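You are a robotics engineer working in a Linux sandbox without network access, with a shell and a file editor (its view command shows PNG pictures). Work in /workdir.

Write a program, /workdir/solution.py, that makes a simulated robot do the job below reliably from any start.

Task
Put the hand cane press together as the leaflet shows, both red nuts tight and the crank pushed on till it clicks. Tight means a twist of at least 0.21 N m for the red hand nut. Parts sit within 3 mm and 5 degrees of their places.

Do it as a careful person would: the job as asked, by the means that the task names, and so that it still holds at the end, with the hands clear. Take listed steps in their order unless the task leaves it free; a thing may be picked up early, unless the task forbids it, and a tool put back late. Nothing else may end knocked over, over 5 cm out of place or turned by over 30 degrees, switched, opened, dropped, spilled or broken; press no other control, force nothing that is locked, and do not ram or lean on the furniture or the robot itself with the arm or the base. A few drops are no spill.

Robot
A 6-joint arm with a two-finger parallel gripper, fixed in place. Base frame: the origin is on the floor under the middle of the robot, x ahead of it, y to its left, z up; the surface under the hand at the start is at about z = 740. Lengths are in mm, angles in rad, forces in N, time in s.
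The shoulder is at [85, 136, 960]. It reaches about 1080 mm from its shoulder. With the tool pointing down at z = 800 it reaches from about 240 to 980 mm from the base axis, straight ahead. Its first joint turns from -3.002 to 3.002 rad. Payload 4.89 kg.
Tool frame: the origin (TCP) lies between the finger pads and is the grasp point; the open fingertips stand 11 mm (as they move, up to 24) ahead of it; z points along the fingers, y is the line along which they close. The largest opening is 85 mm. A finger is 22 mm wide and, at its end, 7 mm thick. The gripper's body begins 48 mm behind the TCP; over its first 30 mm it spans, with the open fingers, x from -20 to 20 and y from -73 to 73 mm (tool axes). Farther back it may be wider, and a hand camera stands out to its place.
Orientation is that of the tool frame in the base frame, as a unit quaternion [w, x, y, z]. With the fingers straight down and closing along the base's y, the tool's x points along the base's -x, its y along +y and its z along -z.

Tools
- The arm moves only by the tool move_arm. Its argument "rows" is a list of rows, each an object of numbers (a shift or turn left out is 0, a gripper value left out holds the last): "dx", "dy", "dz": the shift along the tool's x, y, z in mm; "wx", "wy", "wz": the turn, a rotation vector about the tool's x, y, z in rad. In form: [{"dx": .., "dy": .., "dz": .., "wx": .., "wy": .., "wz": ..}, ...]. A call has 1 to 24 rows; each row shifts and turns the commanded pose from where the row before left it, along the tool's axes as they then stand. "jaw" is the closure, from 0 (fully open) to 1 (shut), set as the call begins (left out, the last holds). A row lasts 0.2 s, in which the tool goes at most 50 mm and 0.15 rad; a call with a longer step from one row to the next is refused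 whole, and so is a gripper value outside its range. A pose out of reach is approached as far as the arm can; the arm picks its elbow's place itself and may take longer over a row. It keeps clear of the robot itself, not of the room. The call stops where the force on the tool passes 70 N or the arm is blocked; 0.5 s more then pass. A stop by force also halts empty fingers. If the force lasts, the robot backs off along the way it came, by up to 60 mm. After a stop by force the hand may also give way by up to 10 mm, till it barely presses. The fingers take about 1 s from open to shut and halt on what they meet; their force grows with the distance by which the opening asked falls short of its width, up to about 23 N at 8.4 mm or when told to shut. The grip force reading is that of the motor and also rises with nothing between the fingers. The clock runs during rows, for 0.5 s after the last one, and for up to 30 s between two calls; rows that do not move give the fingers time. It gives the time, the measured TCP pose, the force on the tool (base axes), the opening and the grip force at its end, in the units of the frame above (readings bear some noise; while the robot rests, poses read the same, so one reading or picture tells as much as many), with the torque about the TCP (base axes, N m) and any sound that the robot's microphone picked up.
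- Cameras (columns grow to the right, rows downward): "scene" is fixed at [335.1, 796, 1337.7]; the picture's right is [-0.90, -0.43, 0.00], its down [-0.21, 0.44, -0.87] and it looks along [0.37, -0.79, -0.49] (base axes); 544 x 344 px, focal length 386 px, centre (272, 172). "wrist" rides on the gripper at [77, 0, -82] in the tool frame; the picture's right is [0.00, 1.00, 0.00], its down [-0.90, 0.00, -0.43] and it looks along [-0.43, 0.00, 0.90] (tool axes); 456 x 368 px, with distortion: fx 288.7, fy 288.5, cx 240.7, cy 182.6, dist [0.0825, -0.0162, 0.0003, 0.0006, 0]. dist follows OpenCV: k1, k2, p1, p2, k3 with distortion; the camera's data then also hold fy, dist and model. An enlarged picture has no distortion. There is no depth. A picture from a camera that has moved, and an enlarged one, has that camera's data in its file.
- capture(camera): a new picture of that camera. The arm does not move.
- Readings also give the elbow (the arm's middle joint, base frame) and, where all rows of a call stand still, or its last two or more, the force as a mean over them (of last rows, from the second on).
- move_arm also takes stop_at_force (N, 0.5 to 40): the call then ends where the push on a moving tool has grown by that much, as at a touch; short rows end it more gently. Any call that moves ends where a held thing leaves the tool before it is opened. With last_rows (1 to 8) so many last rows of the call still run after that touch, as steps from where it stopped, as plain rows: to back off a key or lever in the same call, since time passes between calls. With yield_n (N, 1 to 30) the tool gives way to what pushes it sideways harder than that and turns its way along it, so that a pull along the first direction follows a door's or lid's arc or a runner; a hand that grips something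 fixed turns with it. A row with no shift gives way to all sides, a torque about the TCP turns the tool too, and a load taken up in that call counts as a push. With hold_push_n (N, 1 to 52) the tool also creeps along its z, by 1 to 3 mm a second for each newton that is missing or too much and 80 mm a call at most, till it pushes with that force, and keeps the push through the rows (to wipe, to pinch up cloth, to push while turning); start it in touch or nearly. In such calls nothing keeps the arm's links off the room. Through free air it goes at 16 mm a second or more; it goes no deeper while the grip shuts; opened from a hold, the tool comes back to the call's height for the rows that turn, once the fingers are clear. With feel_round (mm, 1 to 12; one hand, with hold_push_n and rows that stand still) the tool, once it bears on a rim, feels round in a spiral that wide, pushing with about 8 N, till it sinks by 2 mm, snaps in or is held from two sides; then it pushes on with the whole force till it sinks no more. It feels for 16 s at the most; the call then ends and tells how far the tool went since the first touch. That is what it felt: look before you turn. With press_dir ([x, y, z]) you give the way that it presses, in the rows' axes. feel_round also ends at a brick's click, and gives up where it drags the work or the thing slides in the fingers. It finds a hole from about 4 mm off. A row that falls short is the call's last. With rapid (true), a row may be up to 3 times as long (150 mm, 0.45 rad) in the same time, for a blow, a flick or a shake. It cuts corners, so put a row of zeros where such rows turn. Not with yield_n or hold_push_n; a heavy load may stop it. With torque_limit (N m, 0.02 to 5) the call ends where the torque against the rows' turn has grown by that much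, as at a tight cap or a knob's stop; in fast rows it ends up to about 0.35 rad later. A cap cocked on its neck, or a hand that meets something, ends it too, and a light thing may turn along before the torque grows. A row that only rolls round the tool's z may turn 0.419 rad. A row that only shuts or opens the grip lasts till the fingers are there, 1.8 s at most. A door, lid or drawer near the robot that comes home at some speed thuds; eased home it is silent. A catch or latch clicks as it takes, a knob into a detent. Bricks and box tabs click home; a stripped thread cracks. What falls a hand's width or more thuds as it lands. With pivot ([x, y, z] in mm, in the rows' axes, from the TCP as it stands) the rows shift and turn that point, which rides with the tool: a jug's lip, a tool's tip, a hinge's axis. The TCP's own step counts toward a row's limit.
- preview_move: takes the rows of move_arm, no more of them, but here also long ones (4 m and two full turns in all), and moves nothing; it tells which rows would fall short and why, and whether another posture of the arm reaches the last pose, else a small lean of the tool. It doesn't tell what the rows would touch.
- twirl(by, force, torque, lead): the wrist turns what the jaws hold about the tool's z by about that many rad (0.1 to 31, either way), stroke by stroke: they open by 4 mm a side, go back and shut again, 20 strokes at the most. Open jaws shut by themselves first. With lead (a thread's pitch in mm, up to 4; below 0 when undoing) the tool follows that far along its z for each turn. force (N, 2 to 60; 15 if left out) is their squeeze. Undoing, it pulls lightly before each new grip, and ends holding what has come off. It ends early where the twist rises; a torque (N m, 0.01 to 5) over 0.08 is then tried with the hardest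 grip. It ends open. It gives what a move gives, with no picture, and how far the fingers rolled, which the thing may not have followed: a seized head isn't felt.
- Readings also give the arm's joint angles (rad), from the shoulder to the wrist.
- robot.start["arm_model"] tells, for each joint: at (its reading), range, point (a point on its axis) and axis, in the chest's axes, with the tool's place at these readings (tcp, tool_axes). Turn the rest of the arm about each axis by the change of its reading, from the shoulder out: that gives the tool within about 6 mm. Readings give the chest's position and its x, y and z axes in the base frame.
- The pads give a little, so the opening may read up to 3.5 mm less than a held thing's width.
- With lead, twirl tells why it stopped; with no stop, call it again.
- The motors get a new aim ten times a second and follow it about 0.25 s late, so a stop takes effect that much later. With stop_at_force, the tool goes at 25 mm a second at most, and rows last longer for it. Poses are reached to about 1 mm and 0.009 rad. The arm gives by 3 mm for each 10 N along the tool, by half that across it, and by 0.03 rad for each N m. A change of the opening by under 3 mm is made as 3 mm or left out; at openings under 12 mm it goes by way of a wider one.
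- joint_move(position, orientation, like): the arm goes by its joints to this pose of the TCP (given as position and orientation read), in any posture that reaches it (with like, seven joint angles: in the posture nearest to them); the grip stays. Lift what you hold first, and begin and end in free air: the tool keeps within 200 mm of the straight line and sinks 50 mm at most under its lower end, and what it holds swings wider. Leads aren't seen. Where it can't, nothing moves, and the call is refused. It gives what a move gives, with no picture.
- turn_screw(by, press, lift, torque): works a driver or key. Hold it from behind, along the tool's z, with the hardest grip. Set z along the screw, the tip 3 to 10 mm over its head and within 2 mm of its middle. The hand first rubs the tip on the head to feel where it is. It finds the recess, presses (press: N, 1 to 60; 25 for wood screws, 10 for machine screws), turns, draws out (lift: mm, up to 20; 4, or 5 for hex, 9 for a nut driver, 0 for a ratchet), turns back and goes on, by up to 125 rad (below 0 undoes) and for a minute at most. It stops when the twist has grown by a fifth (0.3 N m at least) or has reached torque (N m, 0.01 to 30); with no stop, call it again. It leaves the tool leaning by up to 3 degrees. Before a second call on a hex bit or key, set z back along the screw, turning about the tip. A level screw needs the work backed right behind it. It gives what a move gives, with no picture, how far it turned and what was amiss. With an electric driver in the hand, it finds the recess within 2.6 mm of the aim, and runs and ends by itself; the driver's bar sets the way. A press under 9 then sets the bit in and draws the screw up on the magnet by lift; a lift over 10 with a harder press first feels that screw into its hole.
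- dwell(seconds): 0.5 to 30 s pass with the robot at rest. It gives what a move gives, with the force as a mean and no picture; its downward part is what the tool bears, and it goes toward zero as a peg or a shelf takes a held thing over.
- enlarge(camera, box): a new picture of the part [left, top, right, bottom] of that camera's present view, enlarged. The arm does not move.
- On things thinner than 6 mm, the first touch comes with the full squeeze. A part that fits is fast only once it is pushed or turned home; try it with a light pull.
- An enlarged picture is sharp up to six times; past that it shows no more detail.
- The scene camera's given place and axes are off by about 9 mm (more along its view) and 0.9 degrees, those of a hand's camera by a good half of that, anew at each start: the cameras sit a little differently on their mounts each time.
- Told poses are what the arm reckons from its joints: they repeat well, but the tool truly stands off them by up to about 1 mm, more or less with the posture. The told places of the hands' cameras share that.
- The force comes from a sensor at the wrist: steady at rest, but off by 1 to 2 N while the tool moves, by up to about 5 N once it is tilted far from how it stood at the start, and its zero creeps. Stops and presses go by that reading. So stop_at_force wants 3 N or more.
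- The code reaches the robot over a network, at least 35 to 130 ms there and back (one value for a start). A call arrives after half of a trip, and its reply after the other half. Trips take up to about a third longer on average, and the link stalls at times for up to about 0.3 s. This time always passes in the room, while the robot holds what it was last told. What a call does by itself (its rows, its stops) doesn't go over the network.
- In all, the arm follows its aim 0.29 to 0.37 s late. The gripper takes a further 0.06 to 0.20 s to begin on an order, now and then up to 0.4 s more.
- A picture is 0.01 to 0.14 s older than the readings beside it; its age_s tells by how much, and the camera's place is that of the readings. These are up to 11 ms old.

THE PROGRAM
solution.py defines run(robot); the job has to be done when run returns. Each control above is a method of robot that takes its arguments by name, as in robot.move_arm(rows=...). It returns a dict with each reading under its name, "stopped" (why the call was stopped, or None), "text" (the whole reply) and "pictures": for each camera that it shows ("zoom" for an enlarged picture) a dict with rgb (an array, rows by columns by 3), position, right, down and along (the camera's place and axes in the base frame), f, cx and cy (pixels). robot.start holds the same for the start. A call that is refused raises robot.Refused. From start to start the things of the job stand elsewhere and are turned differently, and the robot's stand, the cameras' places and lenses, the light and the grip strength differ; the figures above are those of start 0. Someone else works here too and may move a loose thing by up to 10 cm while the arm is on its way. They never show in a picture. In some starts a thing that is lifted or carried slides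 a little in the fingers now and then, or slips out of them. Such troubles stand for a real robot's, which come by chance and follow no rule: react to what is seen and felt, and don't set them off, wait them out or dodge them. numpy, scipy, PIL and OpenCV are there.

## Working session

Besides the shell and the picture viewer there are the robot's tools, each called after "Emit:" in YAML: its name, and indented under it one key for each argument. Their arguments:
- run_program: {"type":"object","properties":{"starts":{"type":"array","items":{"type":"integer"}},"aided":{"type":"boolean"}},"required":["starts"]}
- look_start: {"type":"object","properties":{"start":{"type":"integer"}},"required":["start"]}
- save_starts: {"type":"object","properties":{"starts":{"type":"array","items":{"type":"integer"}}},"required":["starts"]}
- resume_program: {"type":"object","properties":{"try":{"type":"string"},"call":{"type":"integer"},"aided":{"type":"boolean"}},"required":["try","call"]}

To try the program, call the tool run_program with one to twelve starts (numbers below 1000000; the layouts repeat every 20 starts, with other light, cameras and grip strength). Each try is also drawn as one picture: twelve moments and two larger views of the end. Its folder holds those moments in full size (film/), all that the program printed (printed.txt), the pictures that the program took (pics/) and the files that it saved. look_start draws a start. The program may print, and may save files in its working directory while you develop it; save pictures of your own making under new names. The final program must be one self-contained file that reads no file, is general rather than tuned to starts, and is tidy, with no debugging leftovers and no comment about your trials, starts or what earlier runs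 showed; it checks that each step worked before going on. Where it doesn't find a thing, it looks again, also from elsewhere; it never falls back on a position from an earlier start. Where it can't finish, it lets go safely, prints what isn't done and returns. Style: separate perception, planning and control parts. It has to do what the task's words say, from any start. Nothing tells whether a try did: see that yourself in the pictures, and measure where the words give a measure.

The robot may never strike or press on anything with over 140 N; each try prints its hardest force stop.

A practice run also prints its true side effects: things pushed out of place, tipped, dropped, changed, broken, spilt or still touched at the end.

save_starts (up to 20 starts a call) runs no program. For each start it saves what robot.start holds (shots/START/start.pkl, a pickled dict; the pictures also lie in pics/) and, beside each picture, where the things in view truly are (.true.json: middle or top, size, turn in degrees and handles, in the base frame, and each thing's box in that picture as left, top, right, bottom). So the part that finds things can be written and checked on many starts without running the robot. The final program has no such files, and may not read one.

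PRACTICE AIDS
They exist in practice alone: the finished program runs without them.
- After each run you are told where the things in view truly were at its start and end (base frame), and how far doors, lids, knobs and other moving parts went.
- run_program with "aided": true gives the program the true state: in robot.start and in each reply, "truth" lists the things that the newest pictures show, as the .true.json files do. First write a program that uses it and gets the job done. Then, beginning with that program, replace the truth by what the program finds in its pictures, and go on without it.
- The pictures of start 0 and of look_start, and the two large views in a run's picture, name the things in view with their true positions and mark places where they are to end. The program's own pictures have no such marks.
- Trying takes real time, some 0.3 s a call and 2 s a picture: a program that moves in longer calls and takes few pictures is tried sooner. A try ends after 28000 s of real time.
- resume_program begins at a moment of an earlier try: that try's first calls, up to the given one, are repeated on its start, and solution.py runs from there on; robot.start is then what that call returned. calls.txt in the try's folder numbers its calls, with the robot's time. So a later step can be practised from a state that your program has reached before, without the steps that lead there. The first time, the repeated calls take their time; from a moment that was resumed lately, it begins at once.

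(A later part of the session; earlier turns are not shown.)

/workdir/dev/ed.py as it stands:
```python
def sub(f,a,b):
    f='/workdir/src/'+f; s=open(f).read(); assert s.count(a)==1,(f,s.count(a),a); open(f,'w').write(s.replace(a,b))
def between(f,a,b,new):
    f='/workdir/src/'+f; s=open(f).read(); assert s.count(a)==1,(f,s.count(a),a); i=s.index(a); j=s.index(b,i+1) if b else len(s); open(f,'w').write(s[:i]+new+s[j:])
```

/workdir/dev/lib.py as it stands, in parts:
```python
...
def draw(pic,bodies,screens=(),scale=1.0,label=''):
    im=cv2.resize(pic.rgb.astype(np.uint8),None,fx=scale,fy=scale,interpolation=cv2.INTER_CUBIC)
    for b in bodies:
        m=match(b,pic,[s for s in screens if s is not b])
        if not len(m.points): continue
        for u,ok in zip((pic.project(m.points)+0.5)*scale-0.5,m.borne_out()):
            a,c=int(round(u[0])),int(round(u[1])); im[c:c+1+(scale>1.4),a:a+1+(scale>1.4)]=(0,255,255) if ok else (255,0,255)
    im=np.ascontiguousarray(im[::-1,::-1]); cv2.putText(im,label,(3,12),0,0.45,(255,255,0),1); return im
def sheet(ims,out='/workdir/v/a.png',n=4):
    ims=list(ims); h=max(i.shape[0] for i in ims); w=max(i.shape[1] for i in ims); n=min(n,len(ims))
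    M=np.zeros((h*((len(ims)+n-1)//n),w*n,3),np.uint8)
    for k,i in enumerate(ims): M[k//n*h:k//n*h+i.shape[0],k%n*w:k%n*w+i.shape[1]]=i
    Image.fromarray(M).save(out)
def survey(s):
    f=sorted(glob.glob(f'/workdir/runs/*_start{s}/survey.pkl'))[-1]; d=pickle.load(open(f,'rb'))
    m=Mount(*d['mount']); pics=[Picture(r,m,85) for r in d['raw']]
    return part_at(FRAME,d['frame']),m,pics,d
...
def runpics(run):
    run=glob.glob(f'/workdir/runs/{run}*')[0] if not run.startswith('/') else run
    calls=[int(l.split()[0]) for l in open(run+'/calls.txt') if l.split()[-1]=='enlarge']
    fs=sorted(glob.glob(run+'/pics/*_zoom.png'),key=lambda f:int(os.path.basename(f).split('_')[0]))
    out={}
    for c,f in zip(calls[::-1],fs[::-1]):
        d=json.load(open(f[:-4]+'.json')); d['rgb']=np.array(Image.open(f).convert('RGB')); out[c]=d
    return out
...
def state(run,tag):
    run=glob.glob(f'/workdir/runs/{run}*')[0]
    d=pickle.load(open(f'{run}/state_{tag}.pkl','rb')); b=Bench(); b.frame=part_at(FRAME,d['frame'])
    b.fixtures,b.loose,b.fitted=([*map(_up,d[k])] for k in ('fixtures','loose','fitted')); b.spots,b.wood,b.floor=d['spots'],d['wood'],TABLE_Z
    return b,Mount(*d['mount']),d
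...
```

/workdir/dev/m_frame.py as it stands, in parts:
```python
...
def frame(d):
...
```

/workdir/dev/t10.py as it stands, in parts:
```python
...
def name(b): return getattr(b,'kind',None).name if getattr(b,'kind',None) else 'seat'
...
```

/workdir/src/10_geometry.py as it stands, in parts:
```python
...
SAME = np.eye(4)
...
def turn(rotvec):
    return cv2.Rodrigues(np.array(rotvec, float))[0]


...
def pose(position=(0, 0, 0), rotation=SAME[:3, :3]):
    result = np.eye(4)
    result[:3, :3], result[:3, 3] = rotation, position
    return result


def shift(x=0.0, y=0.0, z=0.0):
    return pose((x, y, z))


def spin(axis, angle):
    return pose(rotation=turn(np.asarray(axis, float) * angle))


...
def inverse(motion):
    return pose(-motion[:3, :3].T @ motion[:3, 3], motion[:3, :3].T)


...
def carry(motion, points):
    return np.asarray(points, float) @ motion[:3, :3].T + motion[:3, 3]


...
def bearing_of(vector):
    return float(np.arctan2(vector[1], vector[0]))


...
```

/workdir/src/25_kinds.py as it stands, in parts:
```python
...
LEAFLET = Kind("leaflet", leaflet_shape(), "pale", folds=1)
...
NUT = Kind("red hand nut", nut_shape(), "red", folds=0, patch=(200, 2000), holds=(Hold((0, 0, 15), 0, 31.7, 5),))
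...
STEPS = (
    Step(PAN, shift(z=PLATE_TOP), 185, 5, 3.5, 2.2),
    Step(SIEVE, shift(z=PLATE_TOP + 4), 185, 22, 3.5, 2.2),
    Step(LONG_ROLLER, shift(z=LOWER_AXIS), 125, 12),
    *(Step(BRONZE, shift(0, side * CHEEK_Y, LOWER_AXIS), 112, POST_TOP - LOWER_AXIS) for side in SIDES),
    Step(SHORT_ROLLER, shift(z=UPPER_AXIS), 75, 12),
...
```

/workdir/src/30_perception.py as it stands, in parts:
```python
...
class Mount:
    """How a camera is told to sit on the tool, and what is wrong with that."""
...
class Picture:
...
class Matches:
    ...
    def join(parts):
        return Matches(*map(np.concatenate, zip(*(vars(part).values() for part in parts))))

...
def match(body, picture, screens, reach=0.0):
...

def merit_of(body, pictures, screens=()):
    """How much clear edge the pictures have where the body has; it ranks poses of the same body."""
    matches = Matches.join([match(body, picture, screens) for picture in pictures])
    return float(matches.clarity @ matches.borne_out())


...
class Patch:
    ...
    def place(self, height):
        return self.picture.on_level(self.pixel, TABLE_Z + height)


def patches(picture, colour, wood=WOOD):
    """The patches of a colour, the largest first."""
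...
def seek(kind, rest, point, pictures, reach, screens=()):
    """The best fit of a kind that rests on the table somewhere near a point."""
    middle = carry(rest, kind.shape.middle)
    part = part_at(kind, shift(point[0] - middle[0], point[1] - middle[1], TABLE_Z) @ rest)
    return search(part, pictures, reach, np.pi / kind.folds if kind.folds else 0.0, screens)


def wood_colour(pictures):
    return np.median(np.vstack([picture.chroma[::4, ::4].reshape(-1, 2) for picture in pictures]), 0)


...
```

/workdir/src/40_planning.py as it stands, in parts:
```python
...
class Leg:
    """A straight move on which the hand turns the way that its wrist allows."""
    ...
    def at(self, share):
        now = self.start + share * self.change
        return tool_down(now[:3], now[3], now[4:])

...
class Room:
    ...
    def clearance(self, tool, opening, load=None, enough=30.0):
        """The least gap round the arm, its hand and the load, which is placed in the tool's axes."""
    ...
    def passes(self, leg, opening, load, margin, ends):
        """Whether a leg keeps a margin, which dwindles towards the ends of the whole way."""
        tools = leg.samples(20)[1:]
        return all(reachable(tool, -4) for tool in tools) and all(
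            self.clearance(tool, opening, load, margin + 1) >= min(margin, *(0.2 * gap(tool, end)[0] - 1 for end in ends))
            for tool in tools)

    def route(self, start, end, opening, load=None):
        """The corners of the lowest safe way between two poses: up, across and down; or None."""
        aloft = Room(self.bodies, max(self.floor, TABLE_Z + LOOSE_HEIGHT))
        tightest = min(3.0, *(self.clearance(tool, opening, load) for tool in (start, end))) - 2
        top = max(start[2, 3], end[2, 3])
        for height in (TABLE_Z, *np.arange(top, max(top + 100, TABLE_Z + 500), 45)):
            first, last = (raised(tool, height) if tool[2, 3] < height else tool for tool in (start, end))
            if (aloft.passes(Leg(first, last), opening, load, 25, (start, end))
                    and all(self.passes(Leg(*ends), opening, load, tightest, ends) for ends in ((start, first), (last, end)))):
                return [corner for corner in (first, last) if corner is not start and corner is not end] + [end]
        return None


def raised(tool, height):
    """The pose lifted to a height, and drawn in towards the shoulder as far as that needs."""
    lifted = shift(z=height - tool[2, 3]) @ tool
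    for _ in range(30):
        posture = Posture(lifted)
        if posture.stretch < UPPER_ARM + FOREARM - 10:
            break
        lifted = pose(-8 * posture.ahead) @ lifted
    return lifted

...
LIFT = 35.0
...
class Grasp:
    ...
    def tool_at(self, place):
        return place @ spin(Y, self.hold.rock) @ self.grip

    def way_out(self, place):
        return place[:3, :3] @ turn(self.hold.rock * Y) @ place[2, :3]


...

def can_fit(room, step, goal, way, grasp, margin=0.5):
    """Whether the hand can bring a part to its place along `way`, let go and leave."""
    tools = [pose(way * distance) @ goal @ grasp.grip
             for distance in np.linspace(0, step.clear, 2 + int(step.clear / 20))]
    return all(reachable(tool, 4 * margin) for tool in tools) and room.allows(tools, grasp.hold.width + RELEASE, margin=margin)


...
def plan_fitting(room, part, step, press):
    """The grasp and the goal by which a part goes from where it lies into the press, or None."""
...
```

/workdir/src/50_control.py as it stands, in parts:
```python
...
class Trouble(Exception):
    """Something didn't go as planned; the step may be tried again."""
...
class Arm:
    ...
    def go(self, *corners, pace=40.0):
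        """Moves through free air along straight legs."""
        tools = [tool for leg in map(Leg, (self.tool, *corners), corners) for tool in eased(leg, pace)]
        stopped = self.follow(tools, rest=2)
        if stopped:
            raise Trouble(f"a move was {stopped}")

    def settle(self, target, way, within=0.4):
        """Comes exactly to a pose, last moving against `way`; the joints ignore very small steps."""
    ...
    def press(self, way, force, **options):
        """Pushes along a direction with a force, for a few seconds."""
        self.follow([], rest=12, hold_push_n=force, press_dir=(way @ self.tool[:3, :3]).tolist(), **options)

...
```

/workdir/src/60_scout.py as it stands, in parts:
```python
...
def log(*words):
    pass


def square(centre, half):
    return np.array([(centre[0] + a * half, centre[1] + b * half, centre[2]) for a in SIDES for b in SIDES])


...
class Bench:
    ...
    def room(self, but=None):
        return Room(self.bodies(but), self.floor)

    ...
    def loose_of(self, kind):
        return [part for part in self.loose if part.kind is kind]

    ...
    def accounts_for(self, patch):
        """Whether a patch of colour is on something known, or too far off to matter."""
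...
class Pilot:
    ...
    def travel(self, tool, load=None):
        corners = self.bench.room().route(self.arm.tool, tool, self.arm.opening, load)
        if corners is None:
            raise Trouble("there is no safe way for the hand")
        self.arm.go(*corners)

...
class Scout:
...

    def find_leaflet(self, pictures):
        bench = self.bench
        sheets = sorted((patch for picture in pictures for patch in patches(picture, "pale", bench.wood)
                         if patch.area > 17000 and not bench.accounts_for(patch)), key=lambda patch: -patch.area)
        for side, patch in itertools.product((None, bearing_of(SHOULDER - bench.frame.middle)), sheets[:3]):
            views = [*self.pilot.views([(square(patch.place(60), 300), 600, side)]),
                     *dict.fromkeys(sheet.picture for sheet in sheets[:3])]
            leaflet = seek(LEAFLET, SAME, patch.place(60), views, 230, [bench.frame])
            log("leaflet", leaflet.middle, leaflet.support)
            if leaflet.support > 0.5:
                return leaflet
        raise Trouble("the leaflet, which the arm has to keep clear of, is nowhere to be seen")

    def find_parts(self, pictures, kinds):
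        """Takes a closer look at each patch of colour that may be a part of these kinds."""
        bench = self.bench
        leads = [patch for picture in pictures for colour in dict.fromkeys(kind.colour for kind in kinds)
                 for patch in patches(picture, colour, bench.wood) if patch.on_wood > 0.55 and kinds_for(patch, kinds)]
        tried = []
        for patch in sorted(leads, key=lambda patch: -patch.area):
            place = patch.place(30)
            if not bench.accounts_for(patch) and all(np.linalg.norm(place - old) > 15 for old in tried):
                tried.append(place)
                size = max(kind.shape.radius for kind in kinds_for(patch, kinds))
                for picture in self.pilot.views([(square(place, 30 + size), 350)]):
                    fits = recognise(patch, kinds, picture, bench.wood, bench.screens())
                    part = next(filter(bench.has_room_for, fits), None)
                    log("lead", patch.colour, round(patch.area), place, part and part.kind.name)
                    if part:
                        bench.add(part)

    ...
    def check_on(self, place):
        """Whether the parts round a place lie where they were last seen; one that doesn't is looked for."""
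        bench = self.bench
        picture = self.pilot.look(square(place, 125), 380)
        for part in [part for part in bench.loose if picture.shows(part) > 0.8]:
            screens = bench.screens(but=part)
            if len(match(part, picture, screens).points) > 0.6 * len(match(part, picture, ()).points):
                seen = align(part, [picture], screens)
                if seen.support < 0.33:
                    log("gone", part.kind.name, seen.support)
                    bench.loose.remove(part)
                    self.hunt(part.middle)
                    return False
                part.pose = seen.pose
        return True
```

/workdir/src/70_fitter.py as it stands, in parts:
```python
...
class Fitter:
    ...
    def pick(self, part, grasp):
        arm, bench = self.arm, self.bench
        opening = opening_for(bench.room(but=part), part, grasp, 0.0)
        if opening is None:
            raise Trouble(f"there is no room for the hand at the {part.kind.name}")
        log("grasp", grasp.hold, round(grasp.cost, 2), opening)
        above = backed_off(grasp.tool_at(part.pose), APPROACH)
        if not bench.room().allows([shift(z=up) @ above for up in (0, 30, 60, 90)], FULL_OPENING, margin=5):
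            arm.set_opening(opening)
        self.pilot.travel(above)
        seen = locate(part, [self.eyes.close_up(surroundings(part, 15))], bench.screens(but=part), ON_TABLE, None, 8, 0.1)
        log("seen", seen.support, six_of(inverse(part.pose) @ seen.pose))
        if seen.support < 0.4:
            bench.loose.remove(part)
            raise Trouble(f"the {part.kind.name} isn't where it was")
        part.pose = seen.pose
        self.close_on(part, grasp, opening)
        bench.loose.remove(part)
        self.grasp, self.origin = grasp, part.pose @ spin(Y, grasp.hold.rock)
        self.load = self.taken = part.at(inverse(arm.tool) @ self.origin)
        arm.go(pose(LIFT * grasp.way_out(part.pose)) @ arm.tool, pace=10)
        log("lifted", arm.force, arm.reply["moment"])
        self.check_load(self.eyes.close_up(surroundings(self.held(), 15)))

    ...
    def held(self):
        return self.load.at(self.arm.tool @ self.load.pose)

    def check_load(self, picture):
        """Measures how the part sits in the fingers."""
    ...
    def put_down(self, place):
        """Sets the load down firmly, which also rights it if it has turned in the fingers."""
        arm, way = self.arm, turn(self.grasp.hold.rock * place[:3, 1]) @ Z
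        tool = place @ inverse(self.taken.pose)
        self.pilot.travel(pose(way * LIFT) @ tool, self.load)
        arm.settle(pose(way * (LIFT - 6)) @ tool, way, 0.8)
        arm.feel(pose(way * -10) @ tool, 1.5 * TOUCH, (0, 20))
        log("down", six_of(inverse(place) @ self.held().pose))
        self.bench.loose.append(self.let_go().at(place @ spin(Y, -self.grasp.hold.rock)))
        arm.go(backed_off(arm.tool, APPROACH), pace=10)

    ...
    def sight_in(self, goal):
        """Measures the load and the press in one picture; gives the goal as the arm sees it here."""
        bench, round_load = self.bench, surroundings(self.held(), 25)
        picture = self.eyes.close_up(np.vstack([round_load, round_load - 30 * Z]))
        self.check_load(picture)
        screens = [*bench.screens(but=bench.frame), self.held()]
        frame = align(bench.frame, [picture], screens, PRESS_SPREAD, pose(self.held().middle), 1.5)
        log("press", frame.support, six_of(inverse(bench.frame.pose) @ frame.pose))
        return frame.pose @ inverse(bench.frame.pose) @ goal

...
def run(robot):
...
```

```bash
cd /workdir && python3 dev/dig.py 019; for s in 104 105 106 109 110; do grep -E " frame " runs/019_start$s/log.txt | cut -c1-60; done; tail -12 runs/019_start106/log.txt | cut -c1-150; cat runs/019_start111/log.txt; grep -E "clicked|hangs|rocked|placed" runs/019_start105/log.txt | tail -6
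```

```text
## 019_start104 481 1382.0 s move_arm
   nybear 294 load 0.81 [-0.8 0.2 2.2 | -0.1 -0.2 -0.5]
   tobrid 349 load 0.75 [0.3 0.2 0.5 | 2.2 -0.1 0.0]
   hacran 436 TROUBLE the fingers didn't shut on the hand crank
   hacran 439 gone hand crank 0.09
   hunts 11
## 019_start105 464 1377.0 s move_arm
   jupan 95 in [-0.0 -0.4 1.5 | 0.0 0.3 0.1] [-0.2 -0.5 0.5] (0.10 -0.11 0.01)
   renut 353 TROUBLE the fingers didn't shut on the red hand nut
   renut 356 gone red hand nut 0.11
   renut 372 load 0.77 [-0.1 0.3 3.6 | -0.0 0.1 0.1]
   hunts 1
## 019_start106 391 1094.3 s move_arm
   jupan 88 load 0.79 [0.3 0.6 1.9 | 0.1 0.0 0.0]
   nybear 236 TROUBLE the fingers didn't shut on the nylon bearing
   nybear 239 gone nylon bearing 0.05
   renut 385 TROUBLE there is no safe way for the hand
   renut 386 TROUBLE there is no safe way for the hand
   renut 387 TROUBLE there is no safe way for the hand
   renut 388 TROUBLE there is no safe way for the hand
   renut 389 TROUBLE there is no safe way for the hand
   renut 390 TROUBLE there is no safe way for the hand
   renut 391 STOP stopped in row 7: the held thing left the tool; the commanded pose is now the measured one
   hunts 1
## 019_start109 430 1308.9 s move_arm
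   jupan 85 load 0.55 [0.6 0.1 4.6 | -0.7 0.0 -0.1]
   jupan 88 load 0.59 [0.2 0.2 5.9 | -0.7 0.1 -0.2]
   brbear 167 load 0.68 [-0.1 0.2 5.9 | -0.1 0.1 0.1]
   brbear 191 load 0.71 [-1.4 0.0 6.2 | 0.1 0.2 0.0]
## 019_start110 504 1522.9 s move_arm
   jusiev 128 in [0.4 0.2 9.4 | 0.1 -0.1 -0.0] [-1.4 -0.7 0.4] (0.05 -0.23 0.01)
   jusiev 130 TROUBLE the juice sieve doesn't go in
   jusiev 135 down [-0.0 1.1 0.3 | 0.2 0.1 -1.2]
   jusiev 156 in [0.5 -0.2 9.9 | -0.1 0.1 0.0] [-0.9 0.1 -0.2] (-0.06 -0.21 0.00)
   jusiev 158 TROUBLE the juice sieve doesn't go in
   jusiev 163 down [-0.5 1.4 0.8 | 0.1 0.6 -0.9]
   nybear 333 load 0.73 [-0.2 -0.2 2.2 | -0.1 1.3 0.2]
   hunts 2
41 frame [791.0 93.0 739.7] 0.01 0.73 [-1.3 -2.8 6.6 -4.9 -1
42 frame [788.9 -5.8 739.5] 0.02 0.78 [0.3 7.3 8.1 -3.2 -4.0
41 frame [789.4 44.9 739.8] 0.23 0.79 [-1.2 3.7 6.3 2.9 7.3 
41 frame [689.6 145.1 739.7] -0.01 0.78 [0.3 2.8 -7.2 -13.0 
41 frame [689.8 -55.2 740.2] -0.10 0.76 [3.3 3.4 0.3 -3.1 -0
375 grasp Hold(centre=(0, 0, 15), closing=0, width=31.7, depth=5, rock=0.0, roll=0.0) 0.40 53.70
379 seen 0.73 [0.4 -0.6 -0.4 | -0.0 0.0 0.9]
383 gripped 31.60 [-0.1 0.6 0.3 | 0.2 0.2 -0.2] [0.0 0.2 1.1] 24.80
384 lifted [0.1 0.0 -0.1] (0.01 0.00 -0.03)
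385 load 0.80 [-0.3 0.5 1.1 | 0.0 -0.0 -0.1]
385 TROUBLE there is no safe way for the hand
386 TROUBLE there is no safe way for the hand
387 TROUBLE there is no safe way for the hand
388 TROUBLE there is no safe way for the hand
389 TROUBLE there is no safe way for the hand
390 TROUBLE there is no safe way for the hand
391 STOP stopped in row 7: the held thing left the tool; the commanded pose is now the measured one
392 placed 0.83 (0.80 0.84) [0.3 -0.3 0.1 | -0.0 -0.3 0.0] 0.44
425 placed 0.85 (0.86 0.81) [-0.2 0.2 -0.6 | 0.2 0.1 0.1] 0.66
447 clicked True
452 crank hangs 0.74 [0.4 1.2 0.1 | -0.1 -0.4 0.4]
457 rocked [0.6 -0.0 0.4 | 0.2 -0.1 0.2] [0.2 -1.3 0.2]
463 placed 0.70 (0.71 0.69) [1.2 1.2 0.1 | 0.1 -0.4 0.2] 1.85cat: runs/019_start111/log.txt: No such file or directory
```

```bash
cd /workdir && sed -n '/== juice pan/,/SAVED 2/p' runs/019_start110/log.txt | cut -c1-130; sed -n '/== hand crank/,$p' runs/019_start104/log.txt | cut -c1-110 | head -34; cat > dev/t19.py <<'EOF'
exec(open('/workdir/dev/lib.py').read())
ims=[]
def show(run,tag,cs,op=85,kinds=None,sc=0.8):
    P=runpics(run); b,m,d=state(run,tag)
    for c in cs:
        c=min(P,key=lambda k:abs(k-c)); pic=Picture(P[c],m,op); ims.append(draw(pic,[p for p in [*b.loose,*b.fitted] if kinds and p.kind in kinds],[],sc,label=f'{run[-3:]} {c}'))
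if __name__=='__main__':
    exec(sys.argv[1]); sheet(ims,n=int(sys.argv[2]) if len(sys.argv)>2 else 4)
EOF
python3 dev/t19.py "show('019_start110',1,(103,122,151,179),kinds=[PAN]); show('019_start106',11,(375,379,385)); show('019_start104',12,(431,439,441,443,445),kinds=[CRANK])"
```

```text
83 == juice pan
85 grasp Hold(centre=(60.75, 0, 18), closing=0, width=1.5, depth=8, rock=0.0, roll=0.0) 0.30 23.50
87 seen 0.84 [0.1 -0.2 0.2 | -0.1 -0.0 -0.0]
91 gripped 3.00 [-0.2 -0.1 0.1 | -0.1 0.1 0.1] [-1.5 0.0 1.1] 27.90
92 lifted [-0.6 -0.6 -1.4] (0.08 -0.15 0.00)
93 load 0.75 [0.5 0.5 0.2 | -0.1 0.0 0.3]
96 load 0.69 [0.6 0.5 0.1 | -0.3 0.0 0.2]
96 press 0.67 [0.1 0.1 -0.1 | -0.0 0.0 -0.0]
98 load 0.68 [0.5 0.5 0.2 | 0.1 0.0 0.2]
98 press 0.81 [-0.1 0.3 0.1 | -0.0 -0.0 -0.0]
99 settled [-0.3 0.0 10.4 | 0.0 0.3 -0.1] [-1.3 -0.7 -1.4]
100 in [0.0 0.1 0.1 | -0.1 -0.2 -0.1] [-1.0 -0.1 0.6] (0.00 -0.14 -0.01)
107 placed 0.75 (0.76 0.74) [-0.7 -0.1 -0.2 | -0.1 0.3 -0.1] 0.65
107 cpu 2
107 SAVED 1
107 == juice sieve
109 grasp Hold(centre=(52, 0, 31), closing=0, width=3, depth=5, rock=0.0, roll=0.0) 0.26 25.00
111 seen 0.83 [0.3 -0.0 -0.5 | 0.1 -0.1 0.0]
115 gripped 4.10 [0.0 -0.1 0.6 | -0.3 0.1 -0.0] [-1.0 -0.4 0.1] 29.30
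116 lifted [-0.4 0.1 -1.2] (0.01 -0.06 -0.01)
117 load 0.84 [0.2 -0.2 0.1 | -0.6 -0.1 0.1]
120 load 0.73 [0.4 0.0 -0.2 | -1.0 -0.3 0.1]
120 press 0.74 [0.2 0.2 -0.1 | -0.0 -0.0 -0.0]
123 load 0.62 [0.1 -0.0 -0.0 | 0.2 0.0 1.2]
123 press 0.87 [0.2 0.1 -0.1 | -0.0 0.0 0.0]
127 settled [-0.2 0.4 26.6 | 0.2 -0.1 -0.0] [-0.9 -0.3 -0.9]
128 in [0.4 0.2 9.4 | 0.1 -0.1 -0.0] [-1.4 -0.7 0.4] (0.05 -0.23 0.01)
130 TROUBLE the juice sieve doesn't go in
135 down [-0.0 1.1 0.3 | 0.2 0.1 -1.2]
137 == juice sieve
140 grasp Hold(centre=(52, 0, 31), closing=0, width=3, depth=5, rock=0.0, roll=0.0) 0.26 25.00
142 seen 0.84 [0.1 0.3 -0.3 | 0.1 -0.0 0.1]
146 gripped 4.10 [0.3 -0.4 -0.2 | -0.1 -0.2 -0.0] [-1.1 -0.2 -0.3] 29.40
147 lifted [-1.0 -0.2 -1.1] (0.05 -0.16 0.00)
148 load 0.82 [0.2 -0.5 0.2 | -0.4 -0.1 0.1]
151 load 0.76 [0.4 -0.1 -0.2 | -0.8 -0.2 0.0]
151 press 0.75 [0.3 0.0 -0.0 | -0.0 -0.0 0.0]
154 load 0.68 [0.3 -0.3 -0.3 | 0.2 0.0 1.1]
154 press 0.89 [0.2 0.2 0.0 | -0.0 0.0 0.0]
155 settled [-0.1 -0.0 26.8 | -0.1 0.1 0.0] [-0.9 -0.6 -1.5]
156 in [0.5 -0.2 9.9 | -0.1 0.1 0.0] [-0.9 0.1 -0.2] (-0.06 -0.21 0.00)
158 TROUBLE the juice sieve doesn't go in
163 down [-0.5 1.4 0.8 | 0.1 0.6 -0.9]
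165 == juice sieve
168 grasp Hold(centre=(52, 0, 31), closing=0, width=3, depth=5, rock=0.0, roll=0.0) 0.26 25.00
170 seen 0.87 [0.0 0.0 -0.0 | 0.0 -0.0 0.0]
174 gripped 4.10 [-0.4 -0.4 0.0 | -0.1 0.1 -0.1] [-0.8 -0.9 -0.5] 29.40
175 lifted [-0.7 -0.5 -1.1] (0.11 -0.10 -0.01)
176 load 0.81 [0.2 -0.4 0.1 | -0.4 -0.1 -0.1]
179 load 0.75 [0.4 -0.2 -0.4 | -0.9 -0.3 0.0]
179 press 0.76 [0.4 0.1 -0.1 | -0.0 -0.0 -0.0]
183 load 0.74 [0.5 -0.1 -0.2 | -0.8 -0.1 -0.2]
183 press 0.87 [0.5 0.3 0.0 | -0.0 0.0 0.0]
187 settled [-0.5 0.1 26.9 | -0.3 0.1 0.2] [-1.4 -0.8 -0.6]
188 in [-0.5 -0.3 0.0 | -0.2 0.1 0.2] [-0.3 -0.4 0.2] (0.12 -0.14 -0.01)
195 placed 0.76 (0.75 0.76) [-0.6 -0.8 -0.1 | 0.0 0.4 0.1] 0.93
195 cpu 5
195 SAVED 2
425 == hand crank
427 grasp Hold(centre=(56.0, -40, 0), closing=0, width=24, depth=7, rock=0.0, roll=0.0) 0.14 46.00
430 seen 0.61 [0.2 1.5 -0.3 | -0.0 0.0 -0.0]
434 gripped 0.00 [-0.7 0.3 0.0 | 0.2 0.0 0.1] [-0.1 0.0 1.0] 22.60
436 TROUBLE the fingers didn't shut on the hand crank
436 == hand crank
439 gone hand crank 0.09
441 hunt (hand crank)
443 fits ((cran 0.67) (cran 0.22))
443 lead green 1282 [801.4 -27.8 770.0] hand crank
445 grasp Hold(centre=(56.0, -40, 0), closing=0, width=24, depth=7, rock=0.0, roll=0.0) 0.14 46.00
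448 seen 0.69 [-0.3 0.5 -0.1 | -0.0 -0.0 0.0]
452 gripped 23.50 [0.0 -0.5 0.2 | -0.1 -0.3 -0.1] [-0.7 0.0 0.6] 28.60
453 lifted [0.0 -0.3 -0.8] (0.04 -0.01 0.04)
454 load 0.69 [-0.4 -0.8 -0.1 | -0.0 -0.0 -0.2]
456 load 0.68 [-0.5 -0.8 0.0 | -0.1 -0.0 -0.3]
456 press 0.72 [-0.4 -0.9 -0.9 | -0.0 0.0 0.1]
461 settled [-0.2 -22.2 0.4 | 0.3 0.3 -0.2] [-0.9 -0.1 -0.4]
462 SOUND heard: snap
462 in [0.4 2.9 -0.4 | -0.1 -0.1 0.2] [0.6 -2.3 -2.2] (0.07 -0.24 -0.12)
466 clicked True
469 crank hangs 0.63 [0.4 1.1 -0.0 | 0.0 -0.4 0.5]
473 gripped 24.00 [-0.3 -0.6 -0.3 | -0.1 -0.3 0.5] [-1.2 -0.1 1.1] 28.40
474 rocked [0.4 -0.6 -0.3 | 0.0 -0.4 0.2] [0.8 0.6 0.7]
480 placed 0.65 (0.63 0.66) [0.8 -1.0 -0.7 | -0.1 -0.3 0.4] 1.42
480 cpu 4
```

View /workdir/v/a.png

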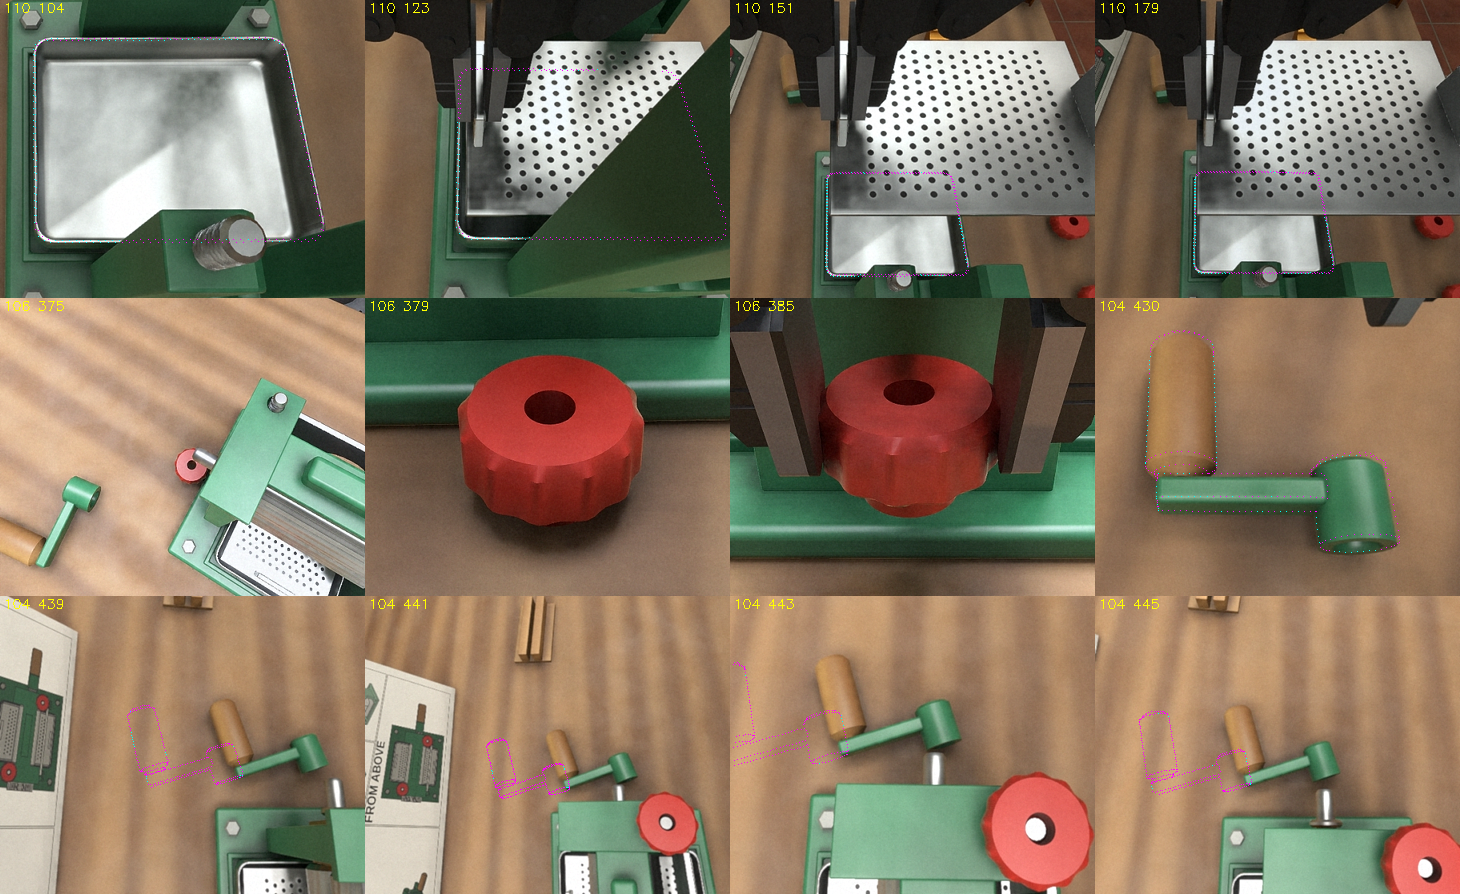

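```bash
cd /workdir && cat > dev/t20.py <<'EOF'
exec(open('/workdir/dev/lib.py').read())
P=runpics('019_start111'); fr,m,_,_=survey(11); print(fr.pose[:3,3],np.degrees(bearing_of(fr.pose[:3,0])))
pics=[Picture(P[c],Mount(m.seat),85) for c in sorted(P)]; wood=wood_colour(pics[-8:]); print(wood)
for c,p in zip(sorted(P),pics):
    print(c,[(round(q.area),carry(inverse(fr.pose),q.place(0))[:2].round()) for q in patches(p,'pale',wood) if q.area>12000])
sheet([draw(p,[],[],0.55,str(c)) for c,p in zip(sorted(P),pics)],n=6)
EOF
python3 dev/t20.py
```

```text
[568.48 505.64 739.88] -135.0501413132654
[ 0.22 -0.18]
3 [(14673, array([ 16., 408.])), (12182, array([107., 214.]))]
5 []
8 []
10 []
12 []
14 []
16 []
18 []
20 []
22 []
24 []
26 [(12358, array([101., 207.]))]
28 [(12473, array([266., -84.]))]
30 []
```

View /workdir/v/a.png

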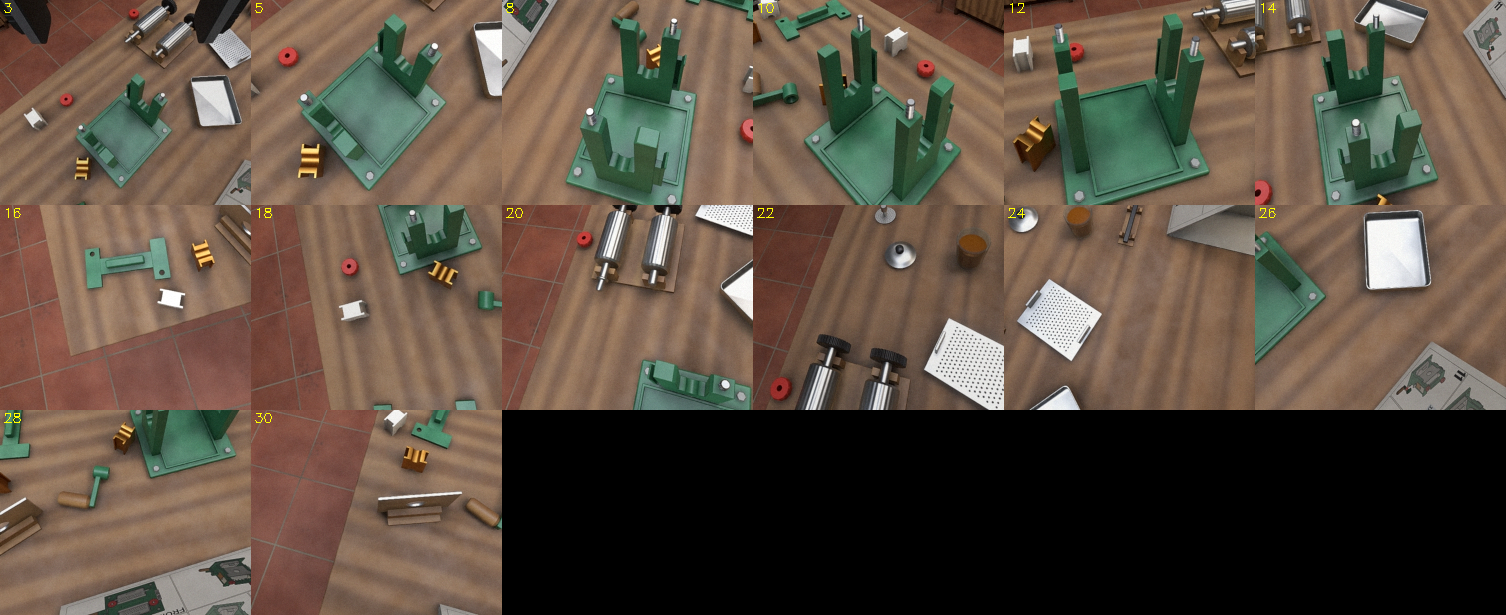

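```bash
cd /workdir && python3 - <<'EOF'
exec(open('/workdir/dev/ed.py').read())
s='60_scout.py'
between(s,'    def find_leaflet','    def find_parts','''    def find_leaflet(self, pictures):
        """Looks where the pictures show a large pale sheet, and failing that all round the press."""
        bench = self.bench
        sheets = sorted((patch for picture in pictures for patch in patches(picture, "pale", bench.wood)
                         if patch.area > 17000 and not bench.accounts_for(patch)), key=lambda patch: -patch.area)[:3]
        places = [patch.place(60) for patch in sheets]
        places += [carry(bench.frame.pose @ spin(Z, angle), (330, 0, 60)) for angle in (0, 0.8, -0.8, np.pi)]
        for place in places:
            views = list(dict.fromkeys(patch.picture for patch in sheets))
            sides = None, bearing_of(bench.frame.middle - place)
            for picture in self.pilot.views((square(place, 300), 600, side) for side in sides):
                views.append(picture)
                leaflet = seek(LEAFLET, SAME, place, views, 230, [bench.frame])
                log("leaflet", leaflet.middle, leaflet.support)
                if leaflet.support > 0.5:
                    return leaflet
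        raise Trouble("the leaflet, which the arm has to keep clear of, is nowhere to be seen")

''')
sub(s,'''            if len(match(part, picture, screens).points) > 0.6 * len(match(part, picture, ()).points):''','''            if share_unhidden(part, picture, screens) > 0.6:''')
sub('30_perception.py','''def merit_of(''','''def share_unhidden(body, picture, screens):
    return len(match(body, picture, screens).points) / (len(match(body, picture, ()).points) + 1)


def merit_of(''')
p='40_planning.py'
sub(p,'''    def route(self, start, end, opening, load=None):
        """The corners of the lowest safe way between two poses: up, across and down; or None."""
''','''    def route(self, start, end, opening, load=None):
        """The corners of a safe way between two poses, or None."""
        corners = self.way_over(start, end, opening, load)
        if corners is None and load:
            first, last = (self.in_the_open(tool, opening, load) for tool in (start, end))
            corners = self.way_over(first, last, opening, load)
            return corners and [first, *corners, end]
        return corners

    def in_the_open(self, tool, opening, load):
        """The nearest pose beside this one from which the way up is free."""
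        tightest = min(3.0, self.clearance(tool, opening, load)) - 2
        for distance, angle in ((0, 0), *itertools.product((25, 50, 80), np.arange(8) * np.pi / 4)):
            aside = pose(distance * turn(angle * Z) @ X) @ tool
            if (self.passes(Leg(aside, raised(aside, aside[2, 3] + 180)), opening, load, 8 if distance else tightest, [tool])
                    and self.passes(Leg(tool, aside), opening, load, tightest, [tool])):
                return aside
        return tool

    def way_over(self, start, end, opening, load):
        """The corners of the lowest safe way that goes up, across and down; or None."""
''')
sub(p,'''def can_fit(''','''def lift_for(room, part, way):
    """How far a part can be lifted straight from its place."""
    def leeway(distance):
        return min(part.at(pose(way * distance) @ part.pose).clearance(body, 4.0) for body in room.bodies)

    return next((distance for distance in (LIFT, 20.0) if leeway(distance) > leeway(0) - 1), 10.0)


def can_fit(''')
f='70_fitter.py'
sub(f,'''        arm.go(pose(LIFT * grasp.way_out(part.pose)) @ arm.tool, pace=10)
''','''        way = grasp.way_out(part.pose)
        arm.go(pose(way * lift_for(bench.room(), part, way)) @ arm.tool, pace=10)
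''')
sub(f,'''        self.pilot.travel(pose(way * LIFT) @ tool, self.load)
        arm.settle(pose(way * (LIFT - 6)) @ tool, way, 0.8)
''','''        lift = lift_for(self.bench.room(), self.load.at(place), way)
        self.pilot.travel(pose(way * lift) @ tool, self.load)
        arm.settle(pose(way * (lift - 4)) @ tool, way, 0.8)
''')
sub(f,'''        self.check_load(picture)
        screens =''','''        if share_unhidden(self.held(), picture, bench.screens()) > 0.85:
            self.check_load(picture)
        screens =''')
EOF
cat > dev/t21.py <<'EOF'
exec(open('/workdir/dev/lib.py').read())
b,m,d=state('019_start106',11); st=STEPS[11]; p=b.loose_of(NUT)[0]; g,goal=plan_fitting(b.room(but=p),p,st,b.frame.pose); b.loose.remove(p)
up=lift_for(b.room(),p,Z); t=shift(z=up)@g.tool_at(p.pose); load=p.at(inverse(g.grip)); t0=time.time()
r=b.room().route(t,shift(z=22)@goal@g.grip,32,load); print(up,t[:3,3],[c[:3,3] for c in r],time.time()-t0)
r=b.room().route(shift(z=22)@goal@g.grip,t,32,load); print([c[:3,3] for c in r])
for run in ('019_start110','019_start109','019_start105'):
  P=runpics(run); L=open(f'runs/{run}/log.txt').read().split('SAVED ')[1:]; o=[]
  for n,blk in enumerate(L):
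    cs=[int(l.split()[0]) for l in blk.split('\n') if ' press ' in l][:2]; b,m,d=state(run,n); st=STEPS[n]
    if not b.loose_of(st.kind): continue
    part,g,goal=min([(p,*pl) for p in b.loose_of(st.kind) if (pl:=plan_fitting(b.room(but=p),p,st,b.frame.pose))],key=lambda x:x[1].cost); b.loose.remove(part)
    o.append(st.kind.name[-4:]+' '+' '.join(f'{share_unhidden(part.at((pic:=Picture(P[c],m,g.hold.width)).tool@inverse(g.grip)),pic,b.screens()):.2f}' for c in cs)+f' L{lift_for(b.room(),part,Z):.0f}')
  print(', '.join(o))
EOF
python3 dev/t21.py
```

```text
35.0 [790.94 -63.73 809.18] [array([790.94, -88.73, 809.18]), array([790.94, -88.73, 972.07]), array([763.8 , -25.09, 972.07]), array([763.8 , -25.09, 972.07])] 0.16306352615356445
[array([763.8 , -25.09, 972.07]), array([790.94, -88.73, 972.07]), array([790.94, -88.73, 809.18]), array([790.94, -63.73, 809.18])]
 pan 0.99 0.78 L35, ieve 0.99 0.68 L35, ller 0.99 0.85 L35, ring 1.00 L35, ring 1.00 L35, ller 0.99 0.98 L35, ring 1.00 L35, ring 0.99 L35, uard 1.00 1.00 L35, idge 1.00 L35,  nut 0.99 L35,  nut 0.99 L35, rank 1.00 L35
 pan 0.99 0.77 L35, ieve 1.00 0.64 L35, ller 1.00 0.81 L35, ring 1.00 L35, ring 1.00 L35, ller 1.00 0.97 L35, ring 1.00 L35, ring 1.00 L35, uard 1.00 1.00 L35, idge 1.00 L35,  nut 0.99 L35,  nut 0.99 L35, rank 1.00 L35
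 pan 0.99 0.85 L35, ieve 0.99 0.99 L35, ller 1.00 0.93 L35, ring 1.00 L35, ring 1.00 L35, ller 1.00 1.00 L35, ring 1.00 L35, ring 1.00 L35, uard 1.00 1.00 L35, idge 0.99 L35,  nut 0.99 L35,  nut 0.99 L35, rank 1.00 L35
```

```bash
cd /workdir && ls && ls src dev && wc -l src/* && cat dev/build.sh && dev/build.sh dev/x_common.py && python3 -c "import ast;ast.parse(open('solution.py').read())" && wc -l solution.py
```

```text
__pycache__
dev
pics
runs
shots
solution.py
src
start0
v
dev:
base.py
build.sh
dig.py
e1.py
e2.py
e3.py
e4.py
e5.py
ed.py
frame.pkl
frame2.pkl
geom_old.py
lib.py
m_frame.py
m_parts.py
measure.py
mos.py
pk.py
src_018
t1.py
t10.py
t11.py
t12.py
t13.py
t14.py
t15.py
t16.py
t17.py
t18.py
t19.py
t2.py
t20.py
t21.py
t3.py
t4.py
t5.py
t6.py
t7.py
t8.py
t9.py
viewlib.py
x_a.py
x_b.py
x_c.py
x_common.py
x_survey.py

src:
10_geometry.py
20_parts.py
25_kinds.py
30_perception.py
40_planning.py
50_control.py
60_scout.py
70_fitter.py
  260 src/10_geometry.py
  193 src/20_parts.py
  100 src/25_kinds.py
  342 src/30_perception.py
  314 src/40_planning.py
  124 src/50_control.py
  230 src/60_scout.py
  338 src/70_fitter.py
 1901 total
#!/bin/bash
# usage: build.sh [extra dev file]  -> solution.py
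cd /workdir; cat src/*.py "$@" > solution.py; python3 -m py_compile solution.py
1950 solution.py
```

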